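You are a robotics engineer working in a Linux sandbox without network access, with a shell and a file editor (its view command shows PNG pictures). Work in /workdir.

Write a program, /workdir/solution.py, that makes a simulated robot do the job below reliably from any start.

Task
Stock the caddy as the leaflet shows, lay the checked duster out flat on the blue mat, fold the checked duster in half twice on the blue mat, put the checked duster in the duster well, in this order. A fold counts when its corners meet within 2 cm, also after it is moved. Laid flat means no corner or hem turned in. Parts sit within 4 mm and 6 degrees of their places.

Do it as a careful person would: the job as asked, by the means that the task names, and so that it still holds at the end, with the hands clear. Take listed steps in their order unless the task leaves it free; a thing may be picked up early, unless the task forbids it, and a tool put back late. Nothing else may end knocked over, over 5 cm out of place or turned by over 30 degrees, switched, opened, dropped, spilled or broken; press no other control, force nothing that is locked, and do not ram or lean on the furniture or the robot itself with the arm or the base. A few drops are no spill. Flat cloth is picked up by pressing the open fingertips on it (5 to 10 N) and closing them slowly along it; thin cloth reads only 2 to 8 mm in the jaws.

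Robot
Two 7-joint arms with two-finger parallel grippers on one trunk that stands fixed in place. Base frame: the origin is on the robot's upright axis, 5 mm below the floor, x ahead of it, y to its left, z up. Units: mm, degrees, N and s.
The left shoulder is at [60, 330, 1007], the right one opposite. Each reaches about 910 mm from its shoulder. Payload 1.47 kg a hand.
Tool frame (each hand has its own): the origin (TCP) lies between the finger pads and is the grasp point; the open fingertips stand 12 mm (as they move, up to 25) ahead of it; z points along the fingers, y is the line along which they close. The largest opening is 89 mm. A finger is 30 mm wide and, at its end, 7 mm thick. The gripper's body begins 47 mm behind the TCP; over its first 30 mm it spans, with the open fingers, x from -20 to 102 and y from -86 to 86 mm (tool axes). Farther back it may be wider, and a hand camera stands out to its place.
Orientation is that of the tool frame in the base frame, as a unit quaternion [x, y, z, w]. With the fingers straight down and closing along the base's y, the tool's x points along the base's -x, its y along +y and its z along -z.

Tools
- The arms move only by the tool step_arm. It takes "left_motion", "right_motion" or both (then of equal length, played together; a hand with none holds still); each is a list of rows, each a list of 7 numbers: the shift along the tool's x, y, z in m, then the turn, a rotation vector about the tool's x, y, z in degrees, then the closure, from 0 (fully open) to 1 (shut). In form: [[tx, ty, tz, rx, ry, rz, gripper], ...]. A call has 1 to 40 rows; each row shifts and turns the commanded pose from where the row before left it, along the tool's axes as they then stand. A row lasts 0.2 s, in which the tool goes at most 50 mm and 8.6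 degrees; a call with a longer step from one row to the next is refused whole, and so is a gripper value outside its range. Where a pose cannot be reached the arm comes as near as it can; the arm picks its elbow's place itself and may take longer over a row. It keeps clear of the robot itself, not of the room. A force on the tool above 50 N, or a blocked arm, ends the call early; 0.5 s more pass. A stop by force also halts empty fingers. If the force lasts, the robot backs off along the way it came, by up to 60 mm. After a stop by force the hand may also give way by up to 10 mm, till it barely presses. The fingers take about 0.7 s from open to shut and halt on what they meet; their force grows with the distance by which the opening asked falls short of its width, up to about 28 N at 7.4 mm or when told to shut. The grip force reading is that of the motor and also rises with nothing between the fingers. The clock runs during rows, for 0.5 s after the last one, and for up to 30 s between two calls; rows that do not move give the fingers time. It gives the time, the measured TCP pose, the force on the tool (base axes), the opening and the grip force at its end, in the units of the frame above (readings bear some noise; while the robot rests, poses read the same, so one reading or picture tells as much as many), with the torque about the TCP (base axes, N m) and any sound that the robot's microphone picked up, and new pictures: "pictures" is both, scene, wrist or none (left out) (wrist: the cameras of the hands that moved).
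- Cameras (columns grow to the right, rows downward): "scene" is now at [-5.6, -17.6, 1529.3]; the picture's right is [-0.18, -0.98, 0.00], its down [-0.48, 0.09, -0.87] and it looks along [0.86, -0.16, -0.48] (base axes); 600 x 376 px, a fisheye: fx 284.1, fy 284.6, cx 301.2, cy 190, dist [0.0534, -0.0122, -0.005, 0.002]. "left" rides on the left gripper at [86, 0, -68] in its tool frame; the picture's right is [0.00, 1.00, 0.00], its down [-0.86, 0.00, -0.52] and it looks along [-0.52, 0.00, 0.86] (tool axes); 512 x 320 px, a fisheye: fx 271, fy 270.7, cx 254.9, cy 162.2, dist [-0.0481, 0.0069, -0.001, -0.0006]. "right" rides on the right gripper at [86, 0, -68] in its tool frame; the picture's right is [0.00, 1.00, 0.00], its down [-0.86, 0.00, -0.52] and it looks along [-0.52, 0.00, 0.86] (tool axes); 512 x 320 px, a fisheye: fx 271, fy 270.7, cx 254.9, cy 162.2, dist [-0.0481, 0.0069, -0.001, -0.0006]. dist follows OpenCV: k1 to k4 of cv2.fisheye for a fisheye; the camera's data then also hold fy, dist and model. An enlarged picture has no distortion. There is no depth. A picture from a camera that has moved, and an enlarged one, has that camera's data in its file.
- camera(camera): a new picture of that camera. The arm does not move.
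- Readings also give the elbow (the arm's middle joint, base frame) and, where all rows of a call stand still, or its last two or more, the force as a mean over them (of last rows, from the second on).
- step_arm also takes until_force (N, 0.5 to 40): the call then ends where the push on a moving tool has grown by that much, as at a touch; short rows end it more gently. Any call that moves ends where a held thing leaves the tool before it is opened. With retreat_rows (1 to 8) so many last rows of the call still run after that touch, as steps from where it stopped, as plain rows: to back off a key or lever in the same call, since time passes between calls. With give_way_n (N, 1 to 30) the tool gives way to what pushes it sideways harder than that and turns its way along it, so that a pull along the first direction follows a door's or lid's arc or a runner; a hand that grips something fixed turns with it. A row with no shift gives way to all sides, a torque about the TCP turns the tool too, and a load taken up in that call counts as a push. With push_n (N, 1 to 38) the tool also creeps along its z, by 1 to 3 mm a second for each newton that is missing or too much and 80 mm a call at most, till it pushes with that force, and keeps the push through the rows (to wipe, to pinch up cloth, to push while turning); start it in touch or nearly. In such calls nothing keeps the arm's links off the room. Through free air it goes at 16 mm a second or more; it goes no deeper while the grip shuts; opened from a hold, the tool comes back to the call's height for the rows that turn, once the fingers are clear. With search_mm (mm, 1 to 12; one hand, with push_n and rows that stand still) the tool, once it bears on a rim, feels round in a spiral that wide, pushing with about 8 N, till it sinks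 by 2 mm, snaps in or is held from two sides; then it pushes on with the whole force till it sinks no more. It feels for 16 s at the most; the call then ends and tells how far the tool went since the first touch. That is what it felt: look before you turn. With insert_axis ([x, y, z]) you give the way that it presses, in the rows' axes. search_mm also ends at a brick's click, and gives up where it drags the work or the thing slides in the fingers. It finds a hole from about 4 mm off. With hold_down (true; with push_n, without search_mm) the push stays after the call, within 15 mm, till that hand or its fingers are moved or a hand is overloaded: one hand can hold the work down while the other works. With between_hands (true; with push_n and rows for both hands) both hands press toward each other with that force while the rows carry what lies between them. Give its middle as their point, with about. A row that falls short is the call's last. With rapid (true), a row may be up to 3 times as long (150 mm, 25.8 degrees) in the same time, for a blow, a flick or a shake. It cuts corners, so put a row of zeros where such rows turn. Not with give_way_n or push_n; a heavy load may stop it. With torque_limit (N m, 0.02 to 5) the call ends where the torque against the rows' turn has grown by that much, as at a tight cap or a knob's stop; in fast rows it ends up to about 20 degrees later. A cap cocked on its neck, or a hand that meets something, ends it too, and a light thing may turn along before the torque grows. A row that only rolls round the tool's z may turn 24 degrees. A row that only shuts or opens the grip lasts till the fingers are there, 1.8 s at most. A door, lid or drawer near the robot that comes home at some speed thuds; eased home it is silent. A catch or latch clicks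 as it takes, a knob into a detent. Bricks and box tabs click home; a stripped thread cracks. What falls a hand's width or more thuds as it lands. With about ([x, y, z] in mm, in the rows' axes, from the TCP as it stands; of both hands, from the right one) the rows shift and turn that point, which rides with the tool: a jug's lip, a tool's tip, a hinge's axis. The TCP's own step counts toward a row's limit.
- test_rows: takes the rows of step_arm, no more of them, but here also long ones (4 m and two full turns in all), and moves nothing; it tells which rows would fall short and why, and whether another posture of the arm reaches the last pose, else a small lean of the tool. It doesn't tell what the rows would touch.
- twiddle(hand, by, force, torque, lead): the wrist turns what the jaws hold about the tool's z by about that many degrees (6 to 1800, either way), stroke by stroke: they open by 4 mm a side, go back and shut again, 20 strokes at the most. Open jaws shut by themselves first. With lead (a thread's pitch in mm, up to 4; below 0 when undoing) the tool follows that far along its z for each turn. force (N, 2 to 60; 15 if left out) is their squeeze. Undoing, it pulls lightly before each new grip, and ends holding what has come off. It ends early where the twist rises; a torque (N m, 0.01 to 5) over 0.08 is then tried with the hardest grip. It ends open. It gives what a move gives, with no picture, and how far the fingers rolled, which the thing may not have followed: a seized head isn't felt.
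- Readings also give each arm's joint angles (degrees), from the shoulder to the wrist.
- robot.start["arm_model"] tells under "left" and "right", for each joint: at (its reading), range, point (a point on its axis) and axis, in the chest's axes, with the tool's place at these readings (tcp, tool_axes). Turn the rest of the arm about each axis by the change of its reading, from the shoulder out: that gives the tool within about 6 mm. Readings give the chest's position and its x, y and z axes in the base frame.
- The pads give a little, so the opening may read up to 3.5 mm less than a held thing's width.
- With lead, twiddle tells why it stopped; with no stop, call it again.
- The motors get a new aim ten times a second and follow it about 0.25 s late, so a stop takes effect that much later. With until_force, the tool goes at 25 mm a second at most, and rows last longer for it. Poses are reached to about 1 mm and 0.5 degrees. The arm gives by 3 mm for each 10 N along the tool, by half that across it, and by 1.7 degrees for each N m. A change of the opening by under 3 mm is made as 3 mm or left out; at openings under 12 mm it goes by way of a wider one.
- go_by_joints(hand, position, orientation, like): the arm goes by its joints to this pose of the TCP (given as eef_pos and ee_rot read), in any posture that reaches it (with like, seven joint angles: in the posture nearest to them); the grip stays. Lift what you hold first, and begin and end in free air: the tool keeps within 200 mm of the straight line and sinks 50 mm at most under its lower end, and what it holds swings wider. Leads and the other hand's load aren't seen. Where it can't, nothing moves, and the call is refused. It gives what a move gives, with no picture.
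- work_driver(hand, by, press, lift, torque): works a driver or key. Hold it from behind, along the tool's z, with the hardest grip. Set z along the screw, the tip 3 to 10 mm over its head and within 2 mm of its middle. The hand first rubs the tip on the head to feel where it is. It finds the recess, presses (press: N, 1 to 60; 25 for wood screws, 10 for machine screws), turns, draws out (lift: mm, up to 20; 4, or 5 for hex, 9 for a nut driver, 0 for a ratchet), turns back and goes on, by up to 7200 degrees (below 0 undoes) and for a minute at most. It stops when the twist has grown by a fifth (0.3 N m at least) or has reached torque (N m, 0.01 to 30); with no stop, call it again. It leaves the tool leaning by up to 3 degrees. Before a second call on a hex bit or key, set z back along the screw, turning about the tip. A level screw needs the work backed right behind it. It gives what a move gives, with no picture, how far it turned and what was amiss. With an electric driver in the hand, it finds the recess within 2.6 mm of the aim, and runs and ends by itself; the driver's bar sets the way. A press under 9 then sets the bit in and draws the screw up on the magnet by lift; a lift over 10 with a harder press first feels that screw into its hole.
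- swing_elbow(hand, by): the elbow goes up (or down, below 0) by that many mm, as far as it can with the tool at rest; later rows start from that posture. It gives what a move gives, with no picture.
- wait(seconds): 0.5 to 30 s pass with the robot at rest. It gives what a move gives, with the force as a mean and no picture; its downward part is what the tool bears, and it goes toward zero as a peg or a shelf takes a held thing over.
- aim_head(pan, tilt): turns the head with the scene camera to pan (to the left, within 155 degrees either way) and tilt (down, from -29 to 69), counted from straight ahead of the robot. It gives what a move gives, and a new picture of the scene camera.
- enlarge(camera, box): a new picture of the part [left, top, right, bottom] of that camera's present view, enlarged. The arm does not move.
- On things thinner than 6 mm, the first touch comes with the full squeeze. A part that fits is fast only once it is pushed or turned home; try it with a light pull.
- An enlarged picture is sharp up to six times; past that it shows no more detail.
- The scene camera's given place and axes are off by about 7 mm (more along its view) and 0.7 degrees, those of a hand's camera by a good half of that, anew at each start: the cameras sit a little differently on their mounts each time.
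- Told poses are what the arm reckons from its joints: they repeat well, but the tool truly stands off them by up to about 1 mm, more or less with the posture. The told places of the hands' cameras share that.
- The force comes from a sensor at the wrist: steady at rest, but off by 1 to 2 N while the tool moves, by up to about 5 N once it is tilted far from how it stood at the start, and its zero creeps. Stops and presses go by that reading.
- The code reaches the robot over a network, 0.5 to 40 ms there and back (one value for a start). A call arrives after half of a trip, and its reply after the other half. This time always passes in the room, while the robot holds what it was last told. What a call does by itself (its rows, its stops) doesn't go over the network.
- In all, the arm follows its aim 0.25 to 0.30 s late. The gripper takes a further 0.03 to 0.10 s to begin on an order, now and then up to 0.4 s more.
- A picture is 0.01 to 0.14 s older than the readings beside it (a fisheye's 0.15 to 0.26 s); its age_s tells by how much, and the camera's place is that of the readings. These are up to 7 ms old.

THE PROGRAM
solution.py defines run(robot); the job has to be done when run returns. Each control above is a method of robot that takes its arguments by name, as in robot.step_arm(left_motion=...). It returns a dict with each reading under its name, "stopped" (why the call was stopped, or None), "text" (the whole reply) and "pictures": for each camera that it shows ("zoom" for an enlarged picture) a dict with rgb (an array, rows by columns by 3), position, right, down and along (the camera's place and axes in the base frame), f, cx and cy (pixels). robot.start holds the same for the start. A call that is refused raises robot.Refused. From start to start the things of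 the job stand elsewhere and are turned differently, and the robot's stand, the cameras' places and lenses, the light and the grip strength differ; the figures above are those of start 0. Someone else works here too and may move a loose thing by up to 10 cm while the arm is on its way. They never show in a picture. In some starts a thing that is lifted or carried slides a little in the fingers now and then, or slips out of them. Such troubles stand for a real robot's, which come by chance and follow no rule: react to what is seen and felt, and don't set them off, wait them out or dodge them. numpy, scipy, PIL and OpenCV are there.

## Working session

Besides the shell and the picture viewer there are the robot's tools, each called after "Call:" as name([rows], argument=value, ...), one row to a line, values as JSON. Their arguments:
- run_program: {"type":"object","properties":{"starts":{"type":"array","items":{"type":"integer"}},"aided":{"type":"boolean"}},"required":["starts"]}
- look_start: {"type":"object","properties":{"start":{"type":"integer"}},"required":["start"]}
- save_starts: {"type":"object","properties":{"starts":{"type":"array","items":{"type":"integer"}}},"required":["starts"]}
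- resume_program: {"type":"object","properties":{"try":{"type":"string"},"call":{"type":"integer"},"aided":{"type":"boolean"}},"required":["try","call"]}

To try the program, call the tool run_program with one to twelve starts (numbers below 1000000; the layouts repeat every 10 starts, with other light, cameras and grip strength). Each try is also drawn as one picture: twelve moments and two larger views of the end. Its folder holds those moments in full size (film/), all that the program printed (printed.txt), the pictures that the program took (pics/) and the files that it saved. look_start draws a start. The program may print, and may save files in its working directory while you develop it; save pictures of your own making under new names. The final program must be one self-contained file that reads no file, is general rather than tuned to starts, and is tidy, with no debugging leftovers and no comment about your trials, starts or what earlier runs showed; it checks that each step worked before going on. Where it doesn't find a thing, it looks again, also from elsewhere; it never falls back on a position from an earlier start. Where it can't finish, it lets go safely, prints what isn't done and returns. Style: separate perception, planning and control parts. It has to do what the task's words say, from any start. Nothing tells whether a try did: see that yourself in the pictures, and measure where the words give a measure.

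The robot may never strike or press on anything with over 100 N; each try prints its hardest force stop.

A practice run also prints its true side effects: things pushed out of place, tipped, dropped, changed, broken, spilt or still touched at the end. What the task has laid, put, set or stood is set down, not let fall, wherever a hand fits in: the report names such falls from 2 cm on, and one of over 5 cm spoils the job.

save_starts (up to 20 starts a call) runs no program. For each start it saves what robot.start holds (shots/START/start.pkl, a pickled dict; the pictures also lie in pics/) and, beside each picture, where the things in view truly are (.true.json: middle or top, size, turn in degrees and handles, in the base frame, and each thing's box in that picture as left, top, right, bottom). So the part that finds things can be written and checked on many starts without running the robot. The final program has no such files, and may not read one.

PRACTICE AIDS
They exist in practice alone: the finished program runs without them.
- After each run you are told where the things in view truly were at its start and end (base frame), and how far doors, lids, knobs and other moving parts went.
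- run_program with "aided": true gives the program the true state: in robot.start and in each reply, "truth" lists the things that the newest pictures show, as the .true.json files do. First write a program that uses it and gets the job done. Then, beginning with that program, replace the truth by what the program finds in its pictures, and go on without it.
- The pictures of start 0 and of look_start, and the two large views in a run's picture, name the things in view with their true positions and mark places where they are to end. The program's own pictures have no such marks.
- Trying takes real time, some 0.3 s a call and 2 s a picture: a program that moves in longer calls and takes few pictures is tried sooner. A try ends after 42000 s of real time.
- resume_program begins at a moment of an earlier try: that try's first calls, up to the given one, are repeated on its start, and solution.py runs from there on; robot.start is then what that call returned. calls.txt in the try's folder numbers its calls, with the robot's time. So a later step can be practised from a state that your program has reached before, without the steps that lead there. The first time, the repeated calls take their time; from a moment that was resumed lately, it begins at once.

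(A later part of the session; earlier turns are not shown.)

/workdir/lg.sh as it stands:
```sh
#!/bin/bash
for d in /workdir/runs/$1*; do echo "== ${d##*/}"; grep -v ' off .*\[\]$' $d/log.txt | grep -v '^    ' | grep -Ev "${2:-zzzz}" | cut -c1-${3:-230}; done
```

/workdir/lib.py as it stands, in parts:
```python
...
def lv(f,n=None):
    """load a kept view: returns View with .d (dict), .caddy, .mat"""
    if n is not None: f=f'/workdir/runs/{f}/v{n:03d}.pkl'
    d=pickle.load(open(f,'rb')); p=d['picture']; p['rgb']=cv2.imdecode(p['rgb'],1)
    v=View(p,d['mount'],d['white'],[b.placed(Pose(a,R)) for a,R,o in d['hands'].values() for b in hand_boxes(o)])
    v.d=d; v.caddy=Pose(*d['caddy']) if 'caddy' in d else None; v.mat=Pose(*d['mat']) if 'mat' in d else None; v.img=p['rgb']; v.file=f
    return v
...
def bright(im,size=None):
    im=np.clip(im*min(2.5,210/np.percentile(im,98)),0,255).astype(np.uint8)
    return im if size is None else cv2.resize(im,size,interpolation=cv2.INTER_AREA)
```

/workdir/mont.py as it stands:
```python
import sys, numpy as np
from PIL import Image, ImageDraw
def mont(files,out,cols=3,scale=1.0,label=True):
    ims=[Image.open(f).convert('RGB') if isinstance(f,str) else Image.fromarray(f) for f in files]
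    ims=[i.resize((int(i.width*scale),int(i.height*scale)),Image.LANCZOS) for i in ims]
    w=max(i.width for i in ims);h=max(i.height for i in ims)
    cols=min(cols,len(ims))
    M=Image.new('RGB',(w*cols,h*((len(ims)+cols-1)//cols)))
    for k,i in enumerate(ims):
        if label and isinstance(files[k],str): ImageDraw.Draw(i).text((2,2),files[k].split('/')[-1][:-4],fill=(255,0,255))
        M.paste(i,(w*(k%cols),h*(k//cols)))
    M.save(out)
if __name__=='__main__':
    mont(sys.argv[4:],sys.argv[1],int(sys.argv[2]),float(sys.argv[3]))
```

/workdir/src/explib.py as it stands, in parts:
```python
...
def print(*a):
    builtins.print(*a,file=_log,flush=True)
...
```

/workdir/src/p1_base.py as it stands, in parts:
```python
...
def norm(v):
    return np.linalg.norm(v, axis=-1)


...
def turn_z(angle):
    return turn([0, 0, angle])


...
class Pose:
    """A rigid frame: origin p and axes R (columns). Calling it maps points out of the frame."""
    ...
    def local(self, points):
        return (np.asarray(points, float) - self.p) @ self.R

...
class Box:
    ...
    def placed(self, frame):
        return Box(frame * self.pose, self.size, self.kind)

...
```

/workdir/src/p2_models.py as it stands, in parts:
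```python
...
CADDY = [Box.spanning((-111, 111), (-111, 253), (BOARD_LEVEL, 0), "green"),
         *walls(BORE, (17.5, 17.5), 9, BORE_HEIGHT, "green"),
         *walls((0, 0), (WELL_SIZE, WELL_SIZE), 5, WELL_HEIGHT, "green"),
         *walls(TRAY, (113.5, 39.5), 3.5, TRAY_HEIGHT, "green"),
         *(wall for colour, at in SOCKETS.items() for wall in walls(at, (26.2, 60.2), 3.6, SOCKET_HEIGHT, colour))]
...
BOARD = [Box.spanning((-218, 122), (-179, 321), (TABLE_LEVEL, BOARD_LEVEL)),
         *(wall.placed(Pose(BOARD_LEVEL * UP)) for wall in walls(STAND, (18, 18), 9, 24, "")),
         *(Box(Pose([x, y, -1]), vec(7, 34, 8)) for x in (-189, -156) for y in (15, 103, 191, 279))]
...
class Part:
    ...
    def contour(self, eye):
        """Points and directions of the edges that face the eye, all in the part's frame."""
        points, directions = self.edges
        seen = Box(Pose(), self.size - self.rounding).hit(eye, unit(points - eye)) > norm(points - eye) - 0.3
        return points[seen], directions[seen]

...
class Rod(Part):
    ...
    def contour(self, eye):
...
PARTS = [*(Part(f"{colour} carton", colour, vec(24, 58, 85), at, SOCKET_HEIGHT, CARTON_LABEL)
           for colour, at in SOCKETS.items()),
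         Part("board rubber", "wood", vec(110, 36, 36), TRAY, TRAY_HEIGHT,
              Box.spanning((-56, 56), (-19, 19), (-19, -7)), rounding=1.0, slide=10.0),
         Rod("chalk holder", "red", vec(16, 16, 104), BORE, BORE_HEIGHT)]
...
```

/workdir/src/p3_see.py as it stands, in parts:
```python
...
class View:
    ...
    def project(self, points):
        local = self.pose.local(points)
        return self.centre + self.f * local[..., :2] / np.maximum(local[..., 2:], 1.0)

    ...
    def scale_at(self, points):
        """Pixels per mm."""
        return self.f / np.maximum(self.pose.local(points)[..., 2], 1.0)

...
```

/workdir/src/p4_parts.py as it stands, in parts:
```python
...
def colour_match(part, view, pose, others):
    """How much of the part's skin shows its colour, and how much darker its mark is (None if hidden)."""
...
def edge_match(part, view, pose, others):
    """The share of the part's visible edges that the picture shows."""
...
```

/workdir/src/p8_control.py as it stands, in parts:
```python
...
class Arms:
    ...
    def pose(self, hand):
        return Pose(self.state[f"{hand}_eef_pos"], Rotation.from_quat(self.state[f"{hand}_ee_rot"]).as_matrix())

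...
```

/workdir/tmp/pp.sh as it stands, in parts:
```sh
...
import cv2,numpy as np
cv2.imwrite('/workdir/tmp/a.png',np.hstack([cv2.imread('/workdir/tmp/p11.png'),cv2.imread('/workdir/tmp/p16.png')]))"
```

Call:
run_program(starts=[31,38,39], aided=true)

```text
start 31: the program ran to its end; ended at 299 s after 135 calls; force stops 0; side effects: none; picture: runs/036_start31/film.png
truly, at the start (base frame, mm): chalk carton middle [597.0, 462.0, 785.0], turned -95.0 degrees; chalk carton middle [589.0, 375.0, 785.0], turned -95.0 degrees; chalk carton middle [581.0, 287.0, 785.0], turned -95.0 degrees; chalk carton middle [573.0, 200.0, 785.0], turned -95.0 degrees; board rubber middle [565.0, 11.0, 761.0], turned 162.0 degrees; chalk holder middle [710.0, 16.0, 795.0], turned -95.0 degrees; checked duster middle [660.0, -279.0, 747.0], its own corners [[650.0, -219.0, 733.0], [578.0, -249.0, 738.0], [689.0, -395.0, 733.0], [711.0, -234.0, 734.0]], 30% lying open; blue mat top [672.0, -255.0, 732.0], turned -95.0 degrees; duster well top [744.0, 169.0, 748.0], turned -95.0 degrees; caddy kit board middle [703.0, 244.0, 749.0], turned -95.0 degrees; blackboard caddy middle [750.0, 240.0, 760.0], turned -95.0 degrees
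truly, at the end (base frame, mm): chalk carton middle [788.0, 380.0, 790.0], turned -96.0 degrees; chalk carton middle [684.0, 389.0, 790.0], turned -95.0 degrees; chalk carton middle [839.0, 375.0, 790.0], turned -95.0 degrees; chalk carton middle [736.0, 385.0, 790.0], turned -95.0 degrees; board rubber middle [801.0, 302.0, 766.0], turned -95.0 degrees; chalk holder middle [710.0, 16.0, 795.0], turned -95.0 degrees; checked duster middle [660.0, -279.0, 747.0], its own corners [[650.0, -219.0, 733.0], [578.0, -249.0, 738.0], [689.0, -395.0, 733.0], [711.0, -234.0, 734.0]], 30% lying open; blue mat top [672.0, -255.0, 732.0], turned -95.0 degrees; duster well top [744.0, 169.0, 748.0], turned -95.0 degrees

start 38: the program ran to its end; ended at 308 s after 131 calls; force stops 0; side effects: none; picture: runs/036_start38/film.png
truly, at the start (base frame, mm): chalk carton middle [549.0, 411.0, 797.0], turned -90.0 degrees; chalk carton middle [549.0, 323.0, 797.0], turned -90.0 degrees; chalk carton middle [548.0, 235.0, 797.0], turned -90.0 degrees; chalk carton middle [617.0, -106.0, 756.0], turned -18.0 degrees; board rubber middle [535.0, 66.0, 773.0], turned -162.0 degrees; chalk holder middle [699.0, -24.0, 807.0], turned -90.0 degrees; checked duster middle [716.0, -341.0, 760.0], its own corners [[682.0, -305.0, 744.0], [632.0, -352.0, 758.0], [804.0, -436.0, 744.0], [738.0, -284.0, 747.0]], 26% lying open; blue mat top [684.0, -298.0, 744.0], turned -90.0 degrees; duster well top [720.0, 131.0, 760.0], turned -90.0 degrees; caddy kit board middle [673.0, 202.0, 761.0], turned -90.0 degrees; blackboard caddy middle [721.0, 202.0, 772.0], turned -90.0 degrees
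truly, at the end (base frame, mm): chalk carton middle [746.0, 345.0, 802.0], turned -90.0 degrees; chalk carton middle [549.0, 323.0, 797.0], turned -90.0 degrees; chalk carton middle [798.0, 345.0, 802.0], turned -90.0 degrees; chalk carton middle [694.0, 338.0, 804.0], turned 90.0 degrees; board rubber middle [535.0, 66.0, 773.0], turned -162.0 degrees; chalk holder middle [699.0, -24.0, 807.0], turned -90.0 degrees; checked duster middle [716.0, -341.0, 760.0], its own corners [[682.0, -305.0, 744.0], [632.0, -352.0, 758.0], [804.0, -436.0, 744.0], [738.0, -284.0, 747.0]], 26% lying open; blue mat top [684.0, -298.0, 744.0], turned -90.0 degrees; duster well top [720.0, 131.0, 760.0], turned -90.0 degrees; blackboard set leaflet middle [1002.0, -198.0, 876.0], turned -83.0 degrees

start 39: the program ran to its end; ended at 341 s after 155 calls; force stops 0; side effects: none; picture: runs/036_start39/film.png
truly, at the start (base frame, mm): chalk carton middle [485.0, 726.0, 747.0], turned 35.0 degrees; chalk carton middle [528.0, 544.0, 789.0], turned -86.0 degrees; chalk carton middle [535.0, 456.0, 789.0], turned -86.0 degrees; chalk carton middle [541.0, 368.0, 789.0], turned -86.0 degrees; board rubber middle [581.0, 165.0, 762.0], turned 116.0 degrees; chalk holder middle [707.0, 210.0, 798.0], turned -86.0 degrees; checked duster middle [790.0, -103.0, 752.0], its own corners [[773.0, -45.0, 736.0], [697.0, -81.0, 742.0], [850.0, -187.0, 736.0], [838.0, -42.0, 736.0]], 30% lying open; blue mat top [714.0, -64.0, 735.0], turned -86.0 degrees; duster well top [715.0, 366.0, 751.0], turned -86.0 degrees; caddy kit board middle [662.0, 434.0, 753.0], turned -86.0 degrees; blackboard caddy middle [710.0, 437.0, 764.0], turned -86.0 degrees
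truly, at the end (base frame, mm): chalk carton middle [723.0, 582.0, 794.0], turned -86.0 degrees; chalk carton middle [620.0, 574.0, 794.0], turned -86.0 degrees; chalk carton middle [775.0, 586.0, 794.0], turned -86.0 degrees; chalk carton middle [671.0, 578.0, 794.0], turned -85.0 degrees; board rubber middle [750.0, 506.0, 769.0], turned 94.0 degrees; chalk holder middle [707.0, 210.0, 798.0], turned -86.0 degrees; checked duster middle [790.0, -103.0, 752.0], its own corners [[773.0, -45.0, 736.0], [697.0, -81.0, 742.0], [850.0, -187.0, 736.0], [838.0, -42.0, 736.0]], 30% lying open; blue mat top [714.0, -64.0, 735.0], turned -86.0 degrees; duster well top [715.0, 366.0, 751.0], turned -86.0 degrees; caddy kit board middle [662.0, 434.0, 753.0], turned -86.0 degrees; blackboard caddy middle [710.0, 437.0, 764.0], turned -86.0 degrees
```

```bash
cd /workdir && ./lg.sh 036_start31 zzz 330
```

```text
== 036_start31
c2 t7    restore left [  6.  21. -46.  74.  15.  91. -39.] [-29.  16.   0.  74.   0.  90. -30.] None
c3 t9    restore right [ 15.  23. -59.  76.  20.  92. -41.] [-28.  15.  -1.  76.   0.  89. -28.] None
c17 t29 hands [0.98 0.96] {scene:[0. 0. 0. 0. 0. 0.] left:[-0.   2.   1.1  0.   0.3  0.5] right:[-1.6  2.9  2.5  0.3  0.2 -0.5]} [-0.3 -0.9 -0.6 -0.3] [-0.7  0.1 -0.6  0.2]
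c19 t38    restore left [-160.  -32.  106.   74.   31.   95.  -48.] [-30.  16.   1.  75.  -0.  89. -29.] None
c20 t40    restore right [ 14.  22. -57.  76.  19.  91. -40.] [-28.  15.   0.  77.   0.  89. -28.] None
c22 t40 head 0.82 [ 7.4 -3.4 -1.7 -0.  -0.1  0.4]
c23 t40 {stopped:None text:left hand would fall short: row 2 (row 2: the arm is stretched; short by 357.0 mm and 0.0 degrees; no clear posture reaches the last pose from here) left hand would fall short:row 2 (row 2: the arm is stretched; short by 357.0 mm and 0.0 degrees; no clear posture reaches the last pose from here) pictur
c25 t41 caddy [ 0.1  0.3 -0. ] -0.01 0.97
c25 t41 STOCK 12 [-0.3 -0.9 -0.6 -0.3] blue:0.96/0.7 pink:0.98/1.2 yellow:0.98/0.9 white:0.90/2.3 wood:0.94/0.9 red:0.81/1.1
c27 t53 inspect 13 blue carton 0.94 [ 0.2 -0.3 -0. ] yaw -0.2 tilt 0/0
c27 t53 pick left 58.00 [ 2.4  0.  12.1] [-5.2 17.7 -1.6] [-5.3 17.9 -1.7] [ 76.  214.5  42.5]
c29 t59    at [-0.5  0.3  0.9] 0.22 [0.3 0.4 0.8]
c31 t63    held 57.90 16.40 [0.2 0.7 0. ]
c33 t67    hold 14 0.94 [ 0.9 -0.2  0.9] 0.25 true [-0.1 -0.2  0.9] yaw -0.1 tilt 0/0
c35 t70    lowered [-0.6 -0.3 19.9] [ 0.2  0.6 -1.6] True
c37 t72    hold 15 0.95 [ 0.4 -0.1  0.7] 0.20 true [-0.6 -0.1  1.1] yaw 0.4 tilt 0/1
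c39 t76    lowered [-0.3  0.4  1.3] [-0.7  0.3  4.1] False
c44 t84 caddy [ 0.1  0.3 -0. ] -0.03 0.93
c44 t84 STOCK 16 [-0.3 -0.9 -0.6 -0.3] blue:0.86S/0.6 pink:0.94/1.1 yellow:1.00/0.9 white:0.90/2.2 wood:0.97/0.9 red:0.84/1.2
c46 t88 inspect 17 pink carton 0.94 [0.  0.3 0. ] yaw -0.7 tilt 1/0
c46 t88 pick left 58.00 [ 2.4  0.  12.1] [-5.7 11.4 -1.1] [-5.3 11.9 -1.1] [ 24.  214.5  42.5]
c48 t94    at [-0.2  0.1 -0.5] 0.47 [0.2 0.6 0.7]
c50 t98    held 57.90 16.70 [ 0.2  0.8 -0.3]
c52 t101    hold 18 0.93 [ 0.9  0.1 -0.7] 0.27 true [ 0.1 -0.1 -0.7] yaw -0.1 tilt 0/1
c54 t106    lowered [ 0.3  0.4 -0.1] [0.4 0.5 0.9] True
c59 t112 caddy [ 0.1  0.3 -0. ] -0.04 0.89
c62 t112 STOCK 22 [-0.3 -0.9 -0.6 -0.3] blue:0.59S/0.7 pink:0.93S/0.3 yellow:1.00/1.0 white:0.91/2.1 wood:0.93/0.9 red:0.83/1.1
c64 t123 inspect 23 yellow carton 0.98 [-0.1 -0.9  0.1] yaw -0.2 tilt 0/0
c64 t123 pick left 58.00 [ 0.   0.  12.1] [-5.2 -0.3  0.1] [-5.3 -0.   0. ] [-28.  214.5  42.5]
c66 t129    at [-0.9 -1.   1.3] 0.17 [0.2 0.6 0.3]
c68 t132    held 57.90 16.30 [ 0.2  0.2 -0.6]
c70 t136    hold 24 0.96 [ 1.3 -0.1  1.1] 0.59 true [-1.1 -0.1  1.6] yaw -0.2 tilt 0/0
c72 t140    lowered [0.1 0.1 1.6] [-1.1  1.4  3. ] False
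c77 t148 caddy [ 0.1  0.3 -0. ] -0.04 0.90
c80 t148 STOCK 28 [-0.3 -0.9 -0.6 -0.3] blue:0.88S/0.6 pink:0.54S/0.6 yellow:0.99S/0.8 white:0.91/2.0 wood:0.92/1.0 red:0.83/1.1
c82 t155 inspect 29 white carton 0.92 [ 0.2 -0.2  0.2] yaw -0.1 tilt 0/0
c82 t155 pick left 58.00 [ 0.   0.  12.1] [-5.1 -0.2 -0. ] [-5.3 -0.   0. ] [-80.  214.5  42.5]
c84 t161    at [-0.6 -0.5 -1. ] 0.37 [-0.2  0.1  0.3]
c86 t164    held 57.90 19.10 [-0.1  0.  -1.4]
c88 t166    hold 30 0.99 [ 1.2  0.3 -1.5] 1.18 true [-0.5 -0.  -1.3] yaw -0.2 tilt 0/1
c90 t169    lowered [-0.6 -0.2 18.7] [-0.2  0.7 -1.3] True
c92 t171    hold 31 0.96 [ 1.3  0.2 -1.5] 0.97 true [-0.5 -0.8 -1. ] yaw 0.4 tilt 0/0
c94 t175    lowered [ 0.  -0.2 -0.7] [-0.3  0.1 -0.4] False
c99 t182 caddy [ 0.2  0.4 -0. ] -0.03 0.84
c102 t182 STOCK 35 [-0.3 -0.9 -0.6 -0.3] blue:0.89S/0.7 pink:0.81S/0.4 yellow:0.69S/0.9 white:0.68S/0.6 wood:0.97/0.9 red:0.83/1.1
c104 t203 inspect 36 board rubber 0.94 [-0.2 -0.3 -0.5] yaw -0.3 tilt 0/0
c104 t203 pick left 36.00 [7.9 0.  7.2] [-108.3   -3.8  -11.5] [-5.3 11.9 -1.1] [ 45.3 137.2  28. ]
c106 t210    at [-0.7 -0.7 -0.6] 0.15 [0.2 0.  0.3]
c108 t214    held 36.00 16.40 [-0.1  0.1 -0.8]
c110 t219    hold 37 0.91 [ 0.6  0.  -1.4] 0.24 true [ 1.3 -0.8  0.4] yaw 0.4 tilt 0/0
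c112 t224    lowered [ 0.3  0.  -0.8] [1.8 0.1 0.8] False
c117 t231 caddy [ 0.1  0.3 -0. ] -0.01 0.95
c120 t231 STOCK 41 [-0.3 -0.9 -0.6 -0.3] blue:0.88S/0.5 pink:0.80S/0.5 yellow:0.99S/0.7 white:0.67S/0.7 wood:0.88/0.9(t90/0) red:0.83/1.1
c120 t231 TROUBLE the board rubber cannot be gripped where it lies
c122 t251 caddy [ 0.1  0.3 -0. ] -0.02 0.95
c125 t251 STOCK 45 [-0.3 -0.9 -0.6 -0.3] blue:0.87S/0.5 pink:0.81S/0.4 yellow:0.99S/0.7 white:0.68S/0.6 wood:0.88/0.9(t90/0) red:0.84/1.2
c125 t251 TROUBLE the board rubber cannot be gripped where it lies
c127 t271 caddy [ 0.1  0.3 -0. ] -0.02 0.95
c130 t271 STOCK 49 [-0.3 -0.9 -0.6 -0.3] blue:0.88S/0.5 pink:0.81S/0.5 yellow:0.99S/0.7 white:0.68S/0.8 wood:0.90/0.9(t90/0) red:0.83/1.1
c130 t271 TROUBLE the board rubber cannot be gripped where it lies
c132 t292 caddy [ 0.1  0.3 -0. ] -0.02 0.96
c135 t292 STOCK 53 [-0.3 -0.9 -0.6 -0.3] blue:0.87S/0.5 pink:0.81S/0.4 yellow:0.99S/0.7 white:0.68S/0.5 wood:0.91/0.9(t90/0) red:0.84/1.2
c135 t292 TROUBLE the board rubber cannot be gripped where it lies
```

```bash
cd /workdir && ./lg.sh 036_start38 'restore|caddy \[|hands|head|stopped:None' 200 | cut -d' ' -f2- | tail -n +8; ./lg.sh 036_start39 'restore|caddy \[|hands|head|stopped:None' 200 | cut -d' ' -f2- | head -64
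```

```text
t75    lowered [-0.2  0.1 -0.1] [-0.4 -0.4 -0.9] False
t82 STOCK 18 [ 0.7 -0.2 -0.  -0.3] blue:0.86S/0.9 pink:0.91/0.6 yellow:0.95/0.4 white:0.90/1.0 wood:0.96/0.6 red:0.79/0.4
t88 inspect 19 pink carton 0.92 [ 0.1  0.4 -1. ] yaw 0.2 tilt 0/0
t88 pick left 58.00 [ 0.   0.  12.1] [ 0.2 -0.3  0. ] [-0.3 -0.   0. ] [ 24.  214.5  42.5]
t94    at [ 0.1  0.4 -1. ] 0.23 [ 0.1  0.1 -0.1]
t98    held 57.90 16.40 [-0.2 -0.1 -1. ]
t101    hold 20 0.93 [-0.   0.2 -2. ] 0.34 true [-0.  -0.1 -2.1] yaw 0.5 tilt 0/0
t106    lowered [ 0.   0.1 -2.1] [-0.1 -0.3 -1.2] False
t113 STOCK 24 [ 0.7 -0.2 -0.  -0.3] blue:0.55S/1.0 pink:0.84S/1.3 yellow:0.96/0.5 white:0.92/0.7 wood:0.96/0.5 red:0.79/0.3
t126 inspect 25 yellow carton 0.83 [-0.2  0.1  0.2] yaw -47.3 tilt 90/90
t126 pick right 58.00 [0. 0. 0.] [-108.2   11.4   34.3] [89.7  0.3 54. ] [-0.  15.  42.5]
t136    at [ 0.4  0.5 -0.5] 0.33 [0.1 0.2 0. ]
t140    held 57.90 16.30 [ 0.1 -0.2 -0.8]
t148    hold 26 0.93 [-1.  -0.2 -0.2] 0.24 true [ 0.4  0.  -0.4] yaw -0.5 tilt 0/0
t152    lowered [ 0.3  0.1 -0.6] [-0.5  0.3  1. ] False
t163 STOCK 30 [ 0.7 -0.2 -0.  -0.3] blue:0.88S/1.0 pink:0.82S/1.4 yellow:0.67/17.7(t77/0) white:0.90/0.9 wood:0.96/0.6 red:0.81/0.3
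t175 inspect 31 yellow carton 0.54 [ 0.4 -0.2  0.1] yaw 0.5 tilt 0/0
t175 TROUBLE the yellow carton is not where it was
t181 STOCK 35 [ 0.7 -0.2 -0.  -0.3] blue:0.88S/1.0 pink:0.83S/1.2 yellow:0.74/17.5(t77/0) white:0.91/0.9 wood:0.94/0.6 red:0.79/0.4
t192 inspect 36 yellow carton 0.54 [ 0.5 -0.3 -0.1] yaw 0.5 tilt 0/0
t192 TROUBLE the yellow carton is not where it was
t198 STOCK 40 [ 0.7 -0.2 -0.  -0.3] blue:0.88S/1.0 pink:0.82S/1.3 yellow:0.75/17.6(t77/0) white:0.90/0.9 wood:0.94/0.6 red:0.80/0.5
t209 inspect 41 yellow carton 0.56 [-0.4 -1.1  8.2] yaw 4.1 tilt 75/0
t209 pick left 24.00 [ 0.   9.7 18.2] [ 4.9 27.5 -0.8] [ 89.7  -0.2 -48. ] [-28.  214.5  42.5]
t218    at [-0.7 -0.4 -0.2] 0.19 [-1.2 -0.1  0. ]
t221    held 24.00 16.10 [-1.  0. -1.]
t227    hold 42 0.63 [20.9 -0.2 -5.8] 10.27 true [0.7 6.6 3.5] yaw 1.1 tilt 0/75
t232    lowered [ 0.7 -0.2 -1. ] [ 0.   1.1 -0.6] False
t240 STOCK 46 [ 0.7 -0.2 -0.  -0.3] blue:0.90S/0.9 pink:0.45S/0.9 yellow:0.41/676.3(t102/115) white:0.91/0.9 wood:0.95/0.6 red:0.79/0.4
t257 inspect 47 yellow carton 0.35 [  31.3 -751.1  -27.7] yaw 45.7 tilt 87/115
t257 TROUBLE the yellow carton is not where it was
t264 STOCK 51 [ 0.7 -0.2 -0.  -0.3] blue:0.90S/1.0 pink:0.45S/1.4 yellow:0.52/676.0(t102/115) white:0.91/1.0 wood:0.96/0.5 red:0.81/0.3
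t280 inspect 52 yellow carton 0.36 [ 132.  -661.4   -9. ] yaw 6.2 tilt 1/0
t280 TROUBLE the yellow carton is not where it was
t291 STOCK 56 [ 0.7 -0.2 -0.  -0.3] blue:0.90S/1.1 pink:0.45S/0.9 yellow:0.49/676.0(t102/115) white:0.90/1.0 wood:0.97/0.5 red:0.79/0.3
t308 inspect 57 yellow carton 0.34 [  30.8 -749.7  -29.6] yaw 45.8 tilt 87/115
t308 TROUBLE the yellow carton is not where it was
036_start39
t34 STOCK 15 [ 0.4 -0.2 -0.9  0.4] blue:0.95/1.6 pink:0.99/1.0 yellow:0.98/1.8 white:0.88/1.6 wood:0.56/8.1(t1/15) red:0.84/1.0
t50 inspect 16 blue carton 0.92 [-0.1 -0.1 -1.2] yaw 0.8 tilt 0/0
t50 pick left 58.00 [ 2.4  0.  12.1] [ 4.8 18.1  1.6] [ 4.4 17.9  1.4] [ 76.  214.5  42.5]
t57    at [-0.5  1.   0.3] 0.30 [ 0.1 -0.2  0. ]
t61    held 58.00 16.30 [ 0.1  0.  -1. ]
t65    hold 17 0.97 [0.3 0.  0.6] 0.10 true [-1.  -0.8 -0.8] yaw 0.2 tilt 0/0
t69    lowered [-0.5 -0.3  0.6] [-0.3 -0.7  2. ] False
t76 STOCK 21 [ 0.4 -0.2 -0.9  0.4] blue:0.95S/1.5 pink:1.00/1.0 yellow:0.99/2.0 white:0.88/1.7 wood:0.70/4.1(t1/15) red:0.85/1.0
t88 inspect 22 pink carton 0.99 [ 0.2 -0.  -1.4] yaw -26.2 tilt 90/90
t88 pick left 58.00 [-2.4  0.   6.1] [-55.  31. -44.] [139.4  27.3 -23.4] [ 0.  15.  42.5]
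t98    at [ 1.  -0.7  0.3] 0.28 [0.3 0.3 0.6]
t102    held 58.00 16.30 [ 0.1  0.7 -0.7]
t110    hold 23 1.00 [ 0.8  0.  -1.2] 3.26 true [ 0.6 -1.4 -1.1] yaw 0.1 tilt 0/1
t114    lowered [-0.   0.8  2.1] [0.6 0.3 3.3] False
t124 STOCK 27 [ 0.4 -0.2 -0.9  0.4] blue:0.95S/1.5 pink:0.77/1.6 yellow:0.98/2.0 white:0.87/1.7 wood:0.72/4.0(t2/15) red:0.84/1.0
t135 inspect 28 pink carton 0.92 [-0.3 -0.2 -1.2] yaw -0.2 tilt 0/0
t135 pick left 58.00 [ 2.4  0.  12.1] [-41.2   9.   -7.7] [ 4.4 12.   0.9] [ 24.  214.5  42.5]
t141    at [-0.3  0.6 -1.1] 0.41 [0.2 0.1 0.3]
t145    held 58.00 16.60 [ 0.6  0.4 -1.1]
t148    hold 29 0.97 [-0.2  0.6  0.8] 0.28 true [-0.4 -0.2 -0.7] yaw 0.2 tilt 0/1
t152    lowered [0.5 0.3 0.6] [-0.2  0.1  0.4] False
t158 STOCK 33 [ 0.4 -0.2 -0.9  0.4] blue:0.60S/1.5 pink:0.92S/1.6 yellow:0.99/2.1 white:0.88/1.7 wood:0.73/3.8(t3/15) red:0.85/1.0
t172 inspect 34 yellow carton 0.94 [ 0.3 -0.3 -1.1] yaw 0.6 tilt 0/0
t172 pick left 58.00 [ 0.   0.  12.1] [ 4.6 -0.2  0.1] [ 4.4 -0.  -0. ] [-28.  214.5  42.5]
t177    at [ 0.3  0.  -1.5] 0.16 [0.1 0.5 0.3]
t181    held 58.00 16.70 [ 0.   0.7 -0.7]
t185    hold 35 0.75 [2.9 0.  3.5] 4.06 true [-0.3 -0.5  4.1] yaw -0.5 tilt 0/0
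t188    lowered [ 0.6  0.2 23.5] [ 0.3  0.1 -0.1] True
t189    hold 36 0.71 [0.3 0.3 1.7] 1.15 true [-0.3  0.4  0.4] yaw 0.1 tilt 0/4
t193    lowered [-0.2 -0.4 23.3] [0.2 0.2 0.7] True
t210    felt [-1.2  1.4 21.2] [-2.5 -4.9  8.2] time: 209.9
[672.5, 579.2, 849.6]
[0.999, 0.042, -0.034, 0.006]
[-2.5, -4.9, 8.2]
force: [0.92, 0.68, 7.18]
[-0.24, 0.24, 0.05]
58.0
16.4
angles: [-29.8, 49.9, 13.7, 63.1, -11.6, 72.1, -11.8
t212    hold 37 0.86 [-4.2  0.1 -0.9] 4.28 true [-0.2 -0.7 -2.2] yaw -0.6 tilt 1/6
t216    lowered [0.3 0.3 0.1] [-0.3  0.6  2.8] False
t222 STOCK 41 [ 0.4 -0.2 -0.9  0.4] blue:0.92S/1.6 pink:0.63S/1.6 yellow:0.96S/1.5 white:0.88/1.7 wood:0.73/3.7(t3/15) red:0.85/1.0
t234 inspect 42 white carton 0.89 [-0.  -0.6 -1.2] yaw 0.8 tilt 0/0
t234 pick left 58.00 [ 0.   0.  12.1] [ 4.8 -0.1 -0.1] [ 4.4 -0.  -0. ] [-80.  214.5  42.5]
t239    at [-0.9  0.3  0.8] 0.14 [ 0.6  0.4 -0.1]
t243    held 58.00 15.80 [ 0.   0.4 -0.5]
t245    hold 43 1.00 [0.8 0.2 1.4] 1.18 true [-0.8 -0.3  0.1] yaw 0.4 tilt 1/1
t250    lowered [-0.5 -0.5  0.9] [0.  0.3 0.1] True
t256 STOCK 47 [ 0.4 -0.2 -0.9  0.4] blue:0.90S/1.5 pink:0.95S/1.6 yellow:0.68S/1.6 white:0.90S/1.5 wood:0.74/3.8(t3/15) red:0.85/1.0
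t270 inspect 48 board rubber 0.72 [-1.4 -3.2  2.4] yaw -1.4 tilt 4/15
t270 pick left 36.00 [7.9 0.  3.6] [24.7  2.8  2.6] [ 4.4 -0.  -0. ] [ 45.3 137.2  28. ]
t279    at [-0.1 -0.1  0.8] 0.29 [0.1 0.  0.1]
t282    held 38.10 22.30 [ 0.2  0.5 -0.8]
t282 TROUBLE the part is not between the fingers
t302 STOCK 49 [ 0.4 -0.2 -0.9  0.4] blue:0.92S/1.5 pink:0.95S/1.6 yellow:0.99S/1.6 white:0.92S/1.5 wood:0.91/1.0 red:0.85/1.0
t307 inspect 50 board rubber 0.96 [-0.2 -0.4 -0.6] yaw -0.2 tilt 1/0
t307 pick left 36.00 [7.9 0.  3.6] [24.8 -0.5  0.3] [ 4.4 -0.  -0. ] [ 45.3 137.2  28. ]
t313    at [0.8 1.1 0.4] 0.22 [0.5 0.2 0. ]
t317    held 36.00 16.50 [ 0.4  0.1 -0.5]
t320    hold 51 0.95 [-1.2  0.2  0.4] 0.77 true [ 0.7 -0.4 -0.4] yaw 0.4 tilt 0/0
t324    lowered [ 0.1 -0.4 -1.2] [0.1 0.2 0.3] False
t332 STOCK 52 [ 0.4 -0.2 -0.9  0.4] blue:0.90S/1.5 pink:0.92S/1.6 yellow:0.99S/1.6 white:0.92S/1.5 wood:0.94/1.0(t90/0) red:0.85/1.0
t332 TROUBLE the board rubber cannot be gripped where it lies
```

```bash
cd /workdir && cat >> lib.py <<'E'
def draw_part(v,part,pose,size=150,half=75,poses=()):
    im=bright(v.img).copy(); u=v.project(pose.p); h=half*v.scale_at(pose.p)
    M=np.array([[size/2/h,0,size/2-u[0]*size/2/h],[0,size/2/h,size/2-u[1]*size/2/h]]); im=cv2.warpAffine(im,M,(size,size))
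    for P,c in zip((pose,*poses),((0,255,0),(255,0,255))):
        for q in v.project(P(part.contour(P.local(v.pose.p))[0]))@M[:,:2].T+M[:,2]: cv2.circle(im,tuple((q*8).astype(int).tolist()),4,c,-1,cv2.LINE_AA,3)
    return im
E
python3 - <<'E'
from lib import *
ims=[]
def tp(v,name,near): 
    t=min([t for t in v.d['truth'] if t['name']==name],key=lambda t:norm(v.caddy.local(t['centre'])-near)); return Pose(t['centre'],turn_z(t['yaw']+90))
for r,n,k,near in (('036_start38',27,2,(0,15,40)),('036_start38',31,2,(0,15,40)),('036_start39',35,2,(-28,214,80)),('036_start39',43,3,(-80,214,80)),('036_start39',44,4,(0,0,0)),('036_start39',48,4,(0,0,0)),('036_start39',51,4,(0,0,0)),('036_start39',52,4,(0,0,0))):
    v=lv(r,n); part=PARTS[k]; P=tp(v,'chalk carton' if k<4 else 'board rubber',near); O=[b.placed(v.caddy) for b in CADDY+BOARD]
    print(r,n,colour_match(part,v,P,O),edge_match(part,v,P,O),v.d['white'])
    ims.append(draw_part(v,part,P,340,80))
mont(ims,'tmp/a.png',4)
E
```

```text
036_start38 27 (np.float64(0.917699626273188), np.float32(0.18279326)) 0.9223301 [1.01 1.03 0.95]
036_start38 31 (np.float64(0.9972178524363815), None) 1.0 [1.   1.05 0.95]
036_start39 35 (np.float64(0.9306243400499333), np.float32(0.6858775)) 0.8303011 [1.01 1.02 0.96]
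036_start39 43 (np.float64(0.9953728652483944), np.float32(0.636037)) 0.74698794 [1.01 1.02 0.96]
036_start39 44 (np.float64(0.9947838613761348), np.float32(0.78812265)) 0.24 [0.98 1.02 0.99]
036_start39 48 (np.float64(0.9423669300191488), None) 0.46888223 [1.01 1.02 0.96]
036_start39 51 (np.float64(0.9752692815366493), np.float32(0.33305568)) 0.9083838 [1.01 1.02 0.96]
036_start39 52 (np.float64(0.9156145884316765), np.float32(0.736945)) 0.9302326 [0.98 1.02 0.99]
```

View /workdir/tmp/a.png

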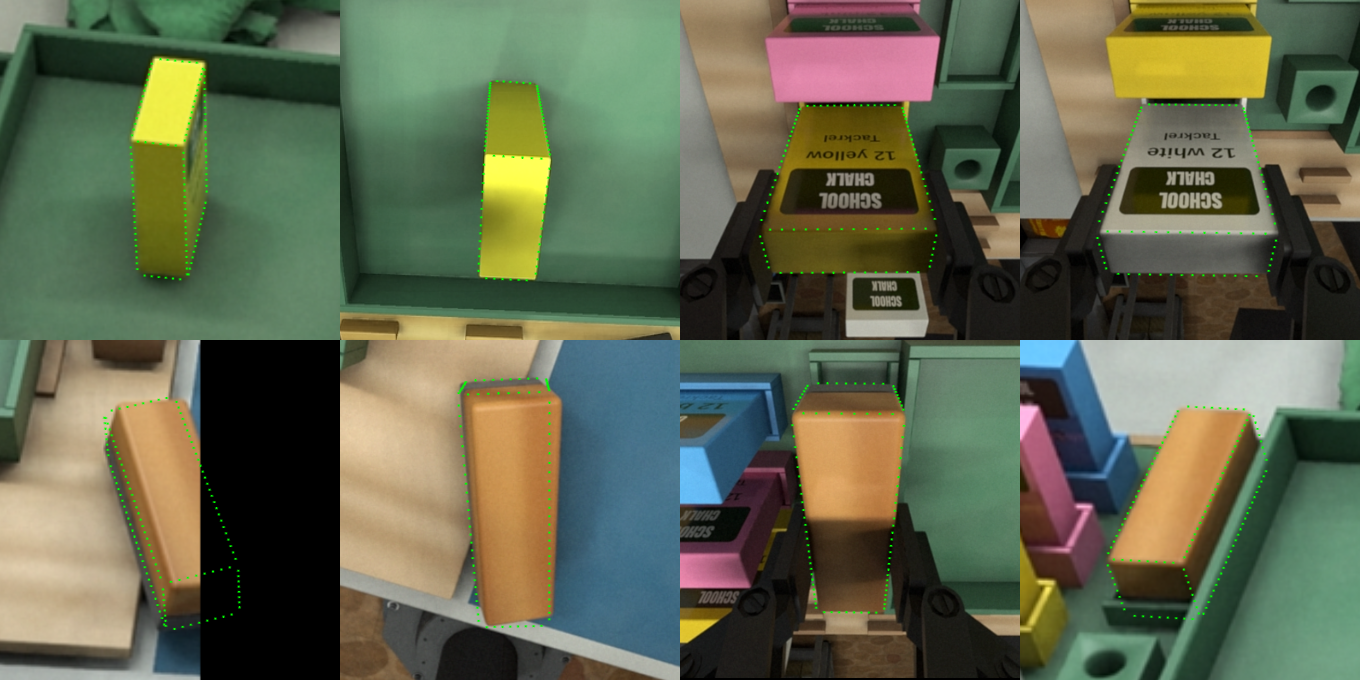

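```bash
cd /workdir && ls && wc -l src/* && cat build.sh lg.sh
```

```text
__pycache__
build.sh
exp
lg.sh
lib.py
mksite.py
mont.py
ortho.py
pics
runs
shots
show.py
solution.py
src
start0
tmp
    72 src/dev.py
    85 src/explib.py
   195 src/p1_base.py
   188 src/p2_models.py
   262 src/p3_see.py
   187 src/p4_parts.py
   143 src/p5_cloth.py
   143 src/p6_plan.py
   103 src/p75_clothplan.py
   142 src/p7_partplan.py
   174 src/p8_control.py
    77 src/p90_site.py
   167 src/p92_stock.py
   271 src/p94_duster.py
  2209 total
#!/bin/bash
# build.sh exp/NAME.py -> dev build with that run(); build.sh final -> stripped build
cd /workdir
if [ "$1" = final ]; then cat src/p[0-9]*.py | grep -v '# DEV' > solution.py
else cat src/p[0-9]*.py src/dev.py "$@" > solution.py; fi
python3 -m py_compile solution.py && wc -l solution.py
#!/bin/bash
for d in /workdir/runs/$1*; do echo "== ${d##*/}"; grep -v ' off .*\[\]$' $d/log.txt | grep -v '^    ' | grep -Ev "${2:-zzzz}" | cut -c1-${3:-230}; done
```

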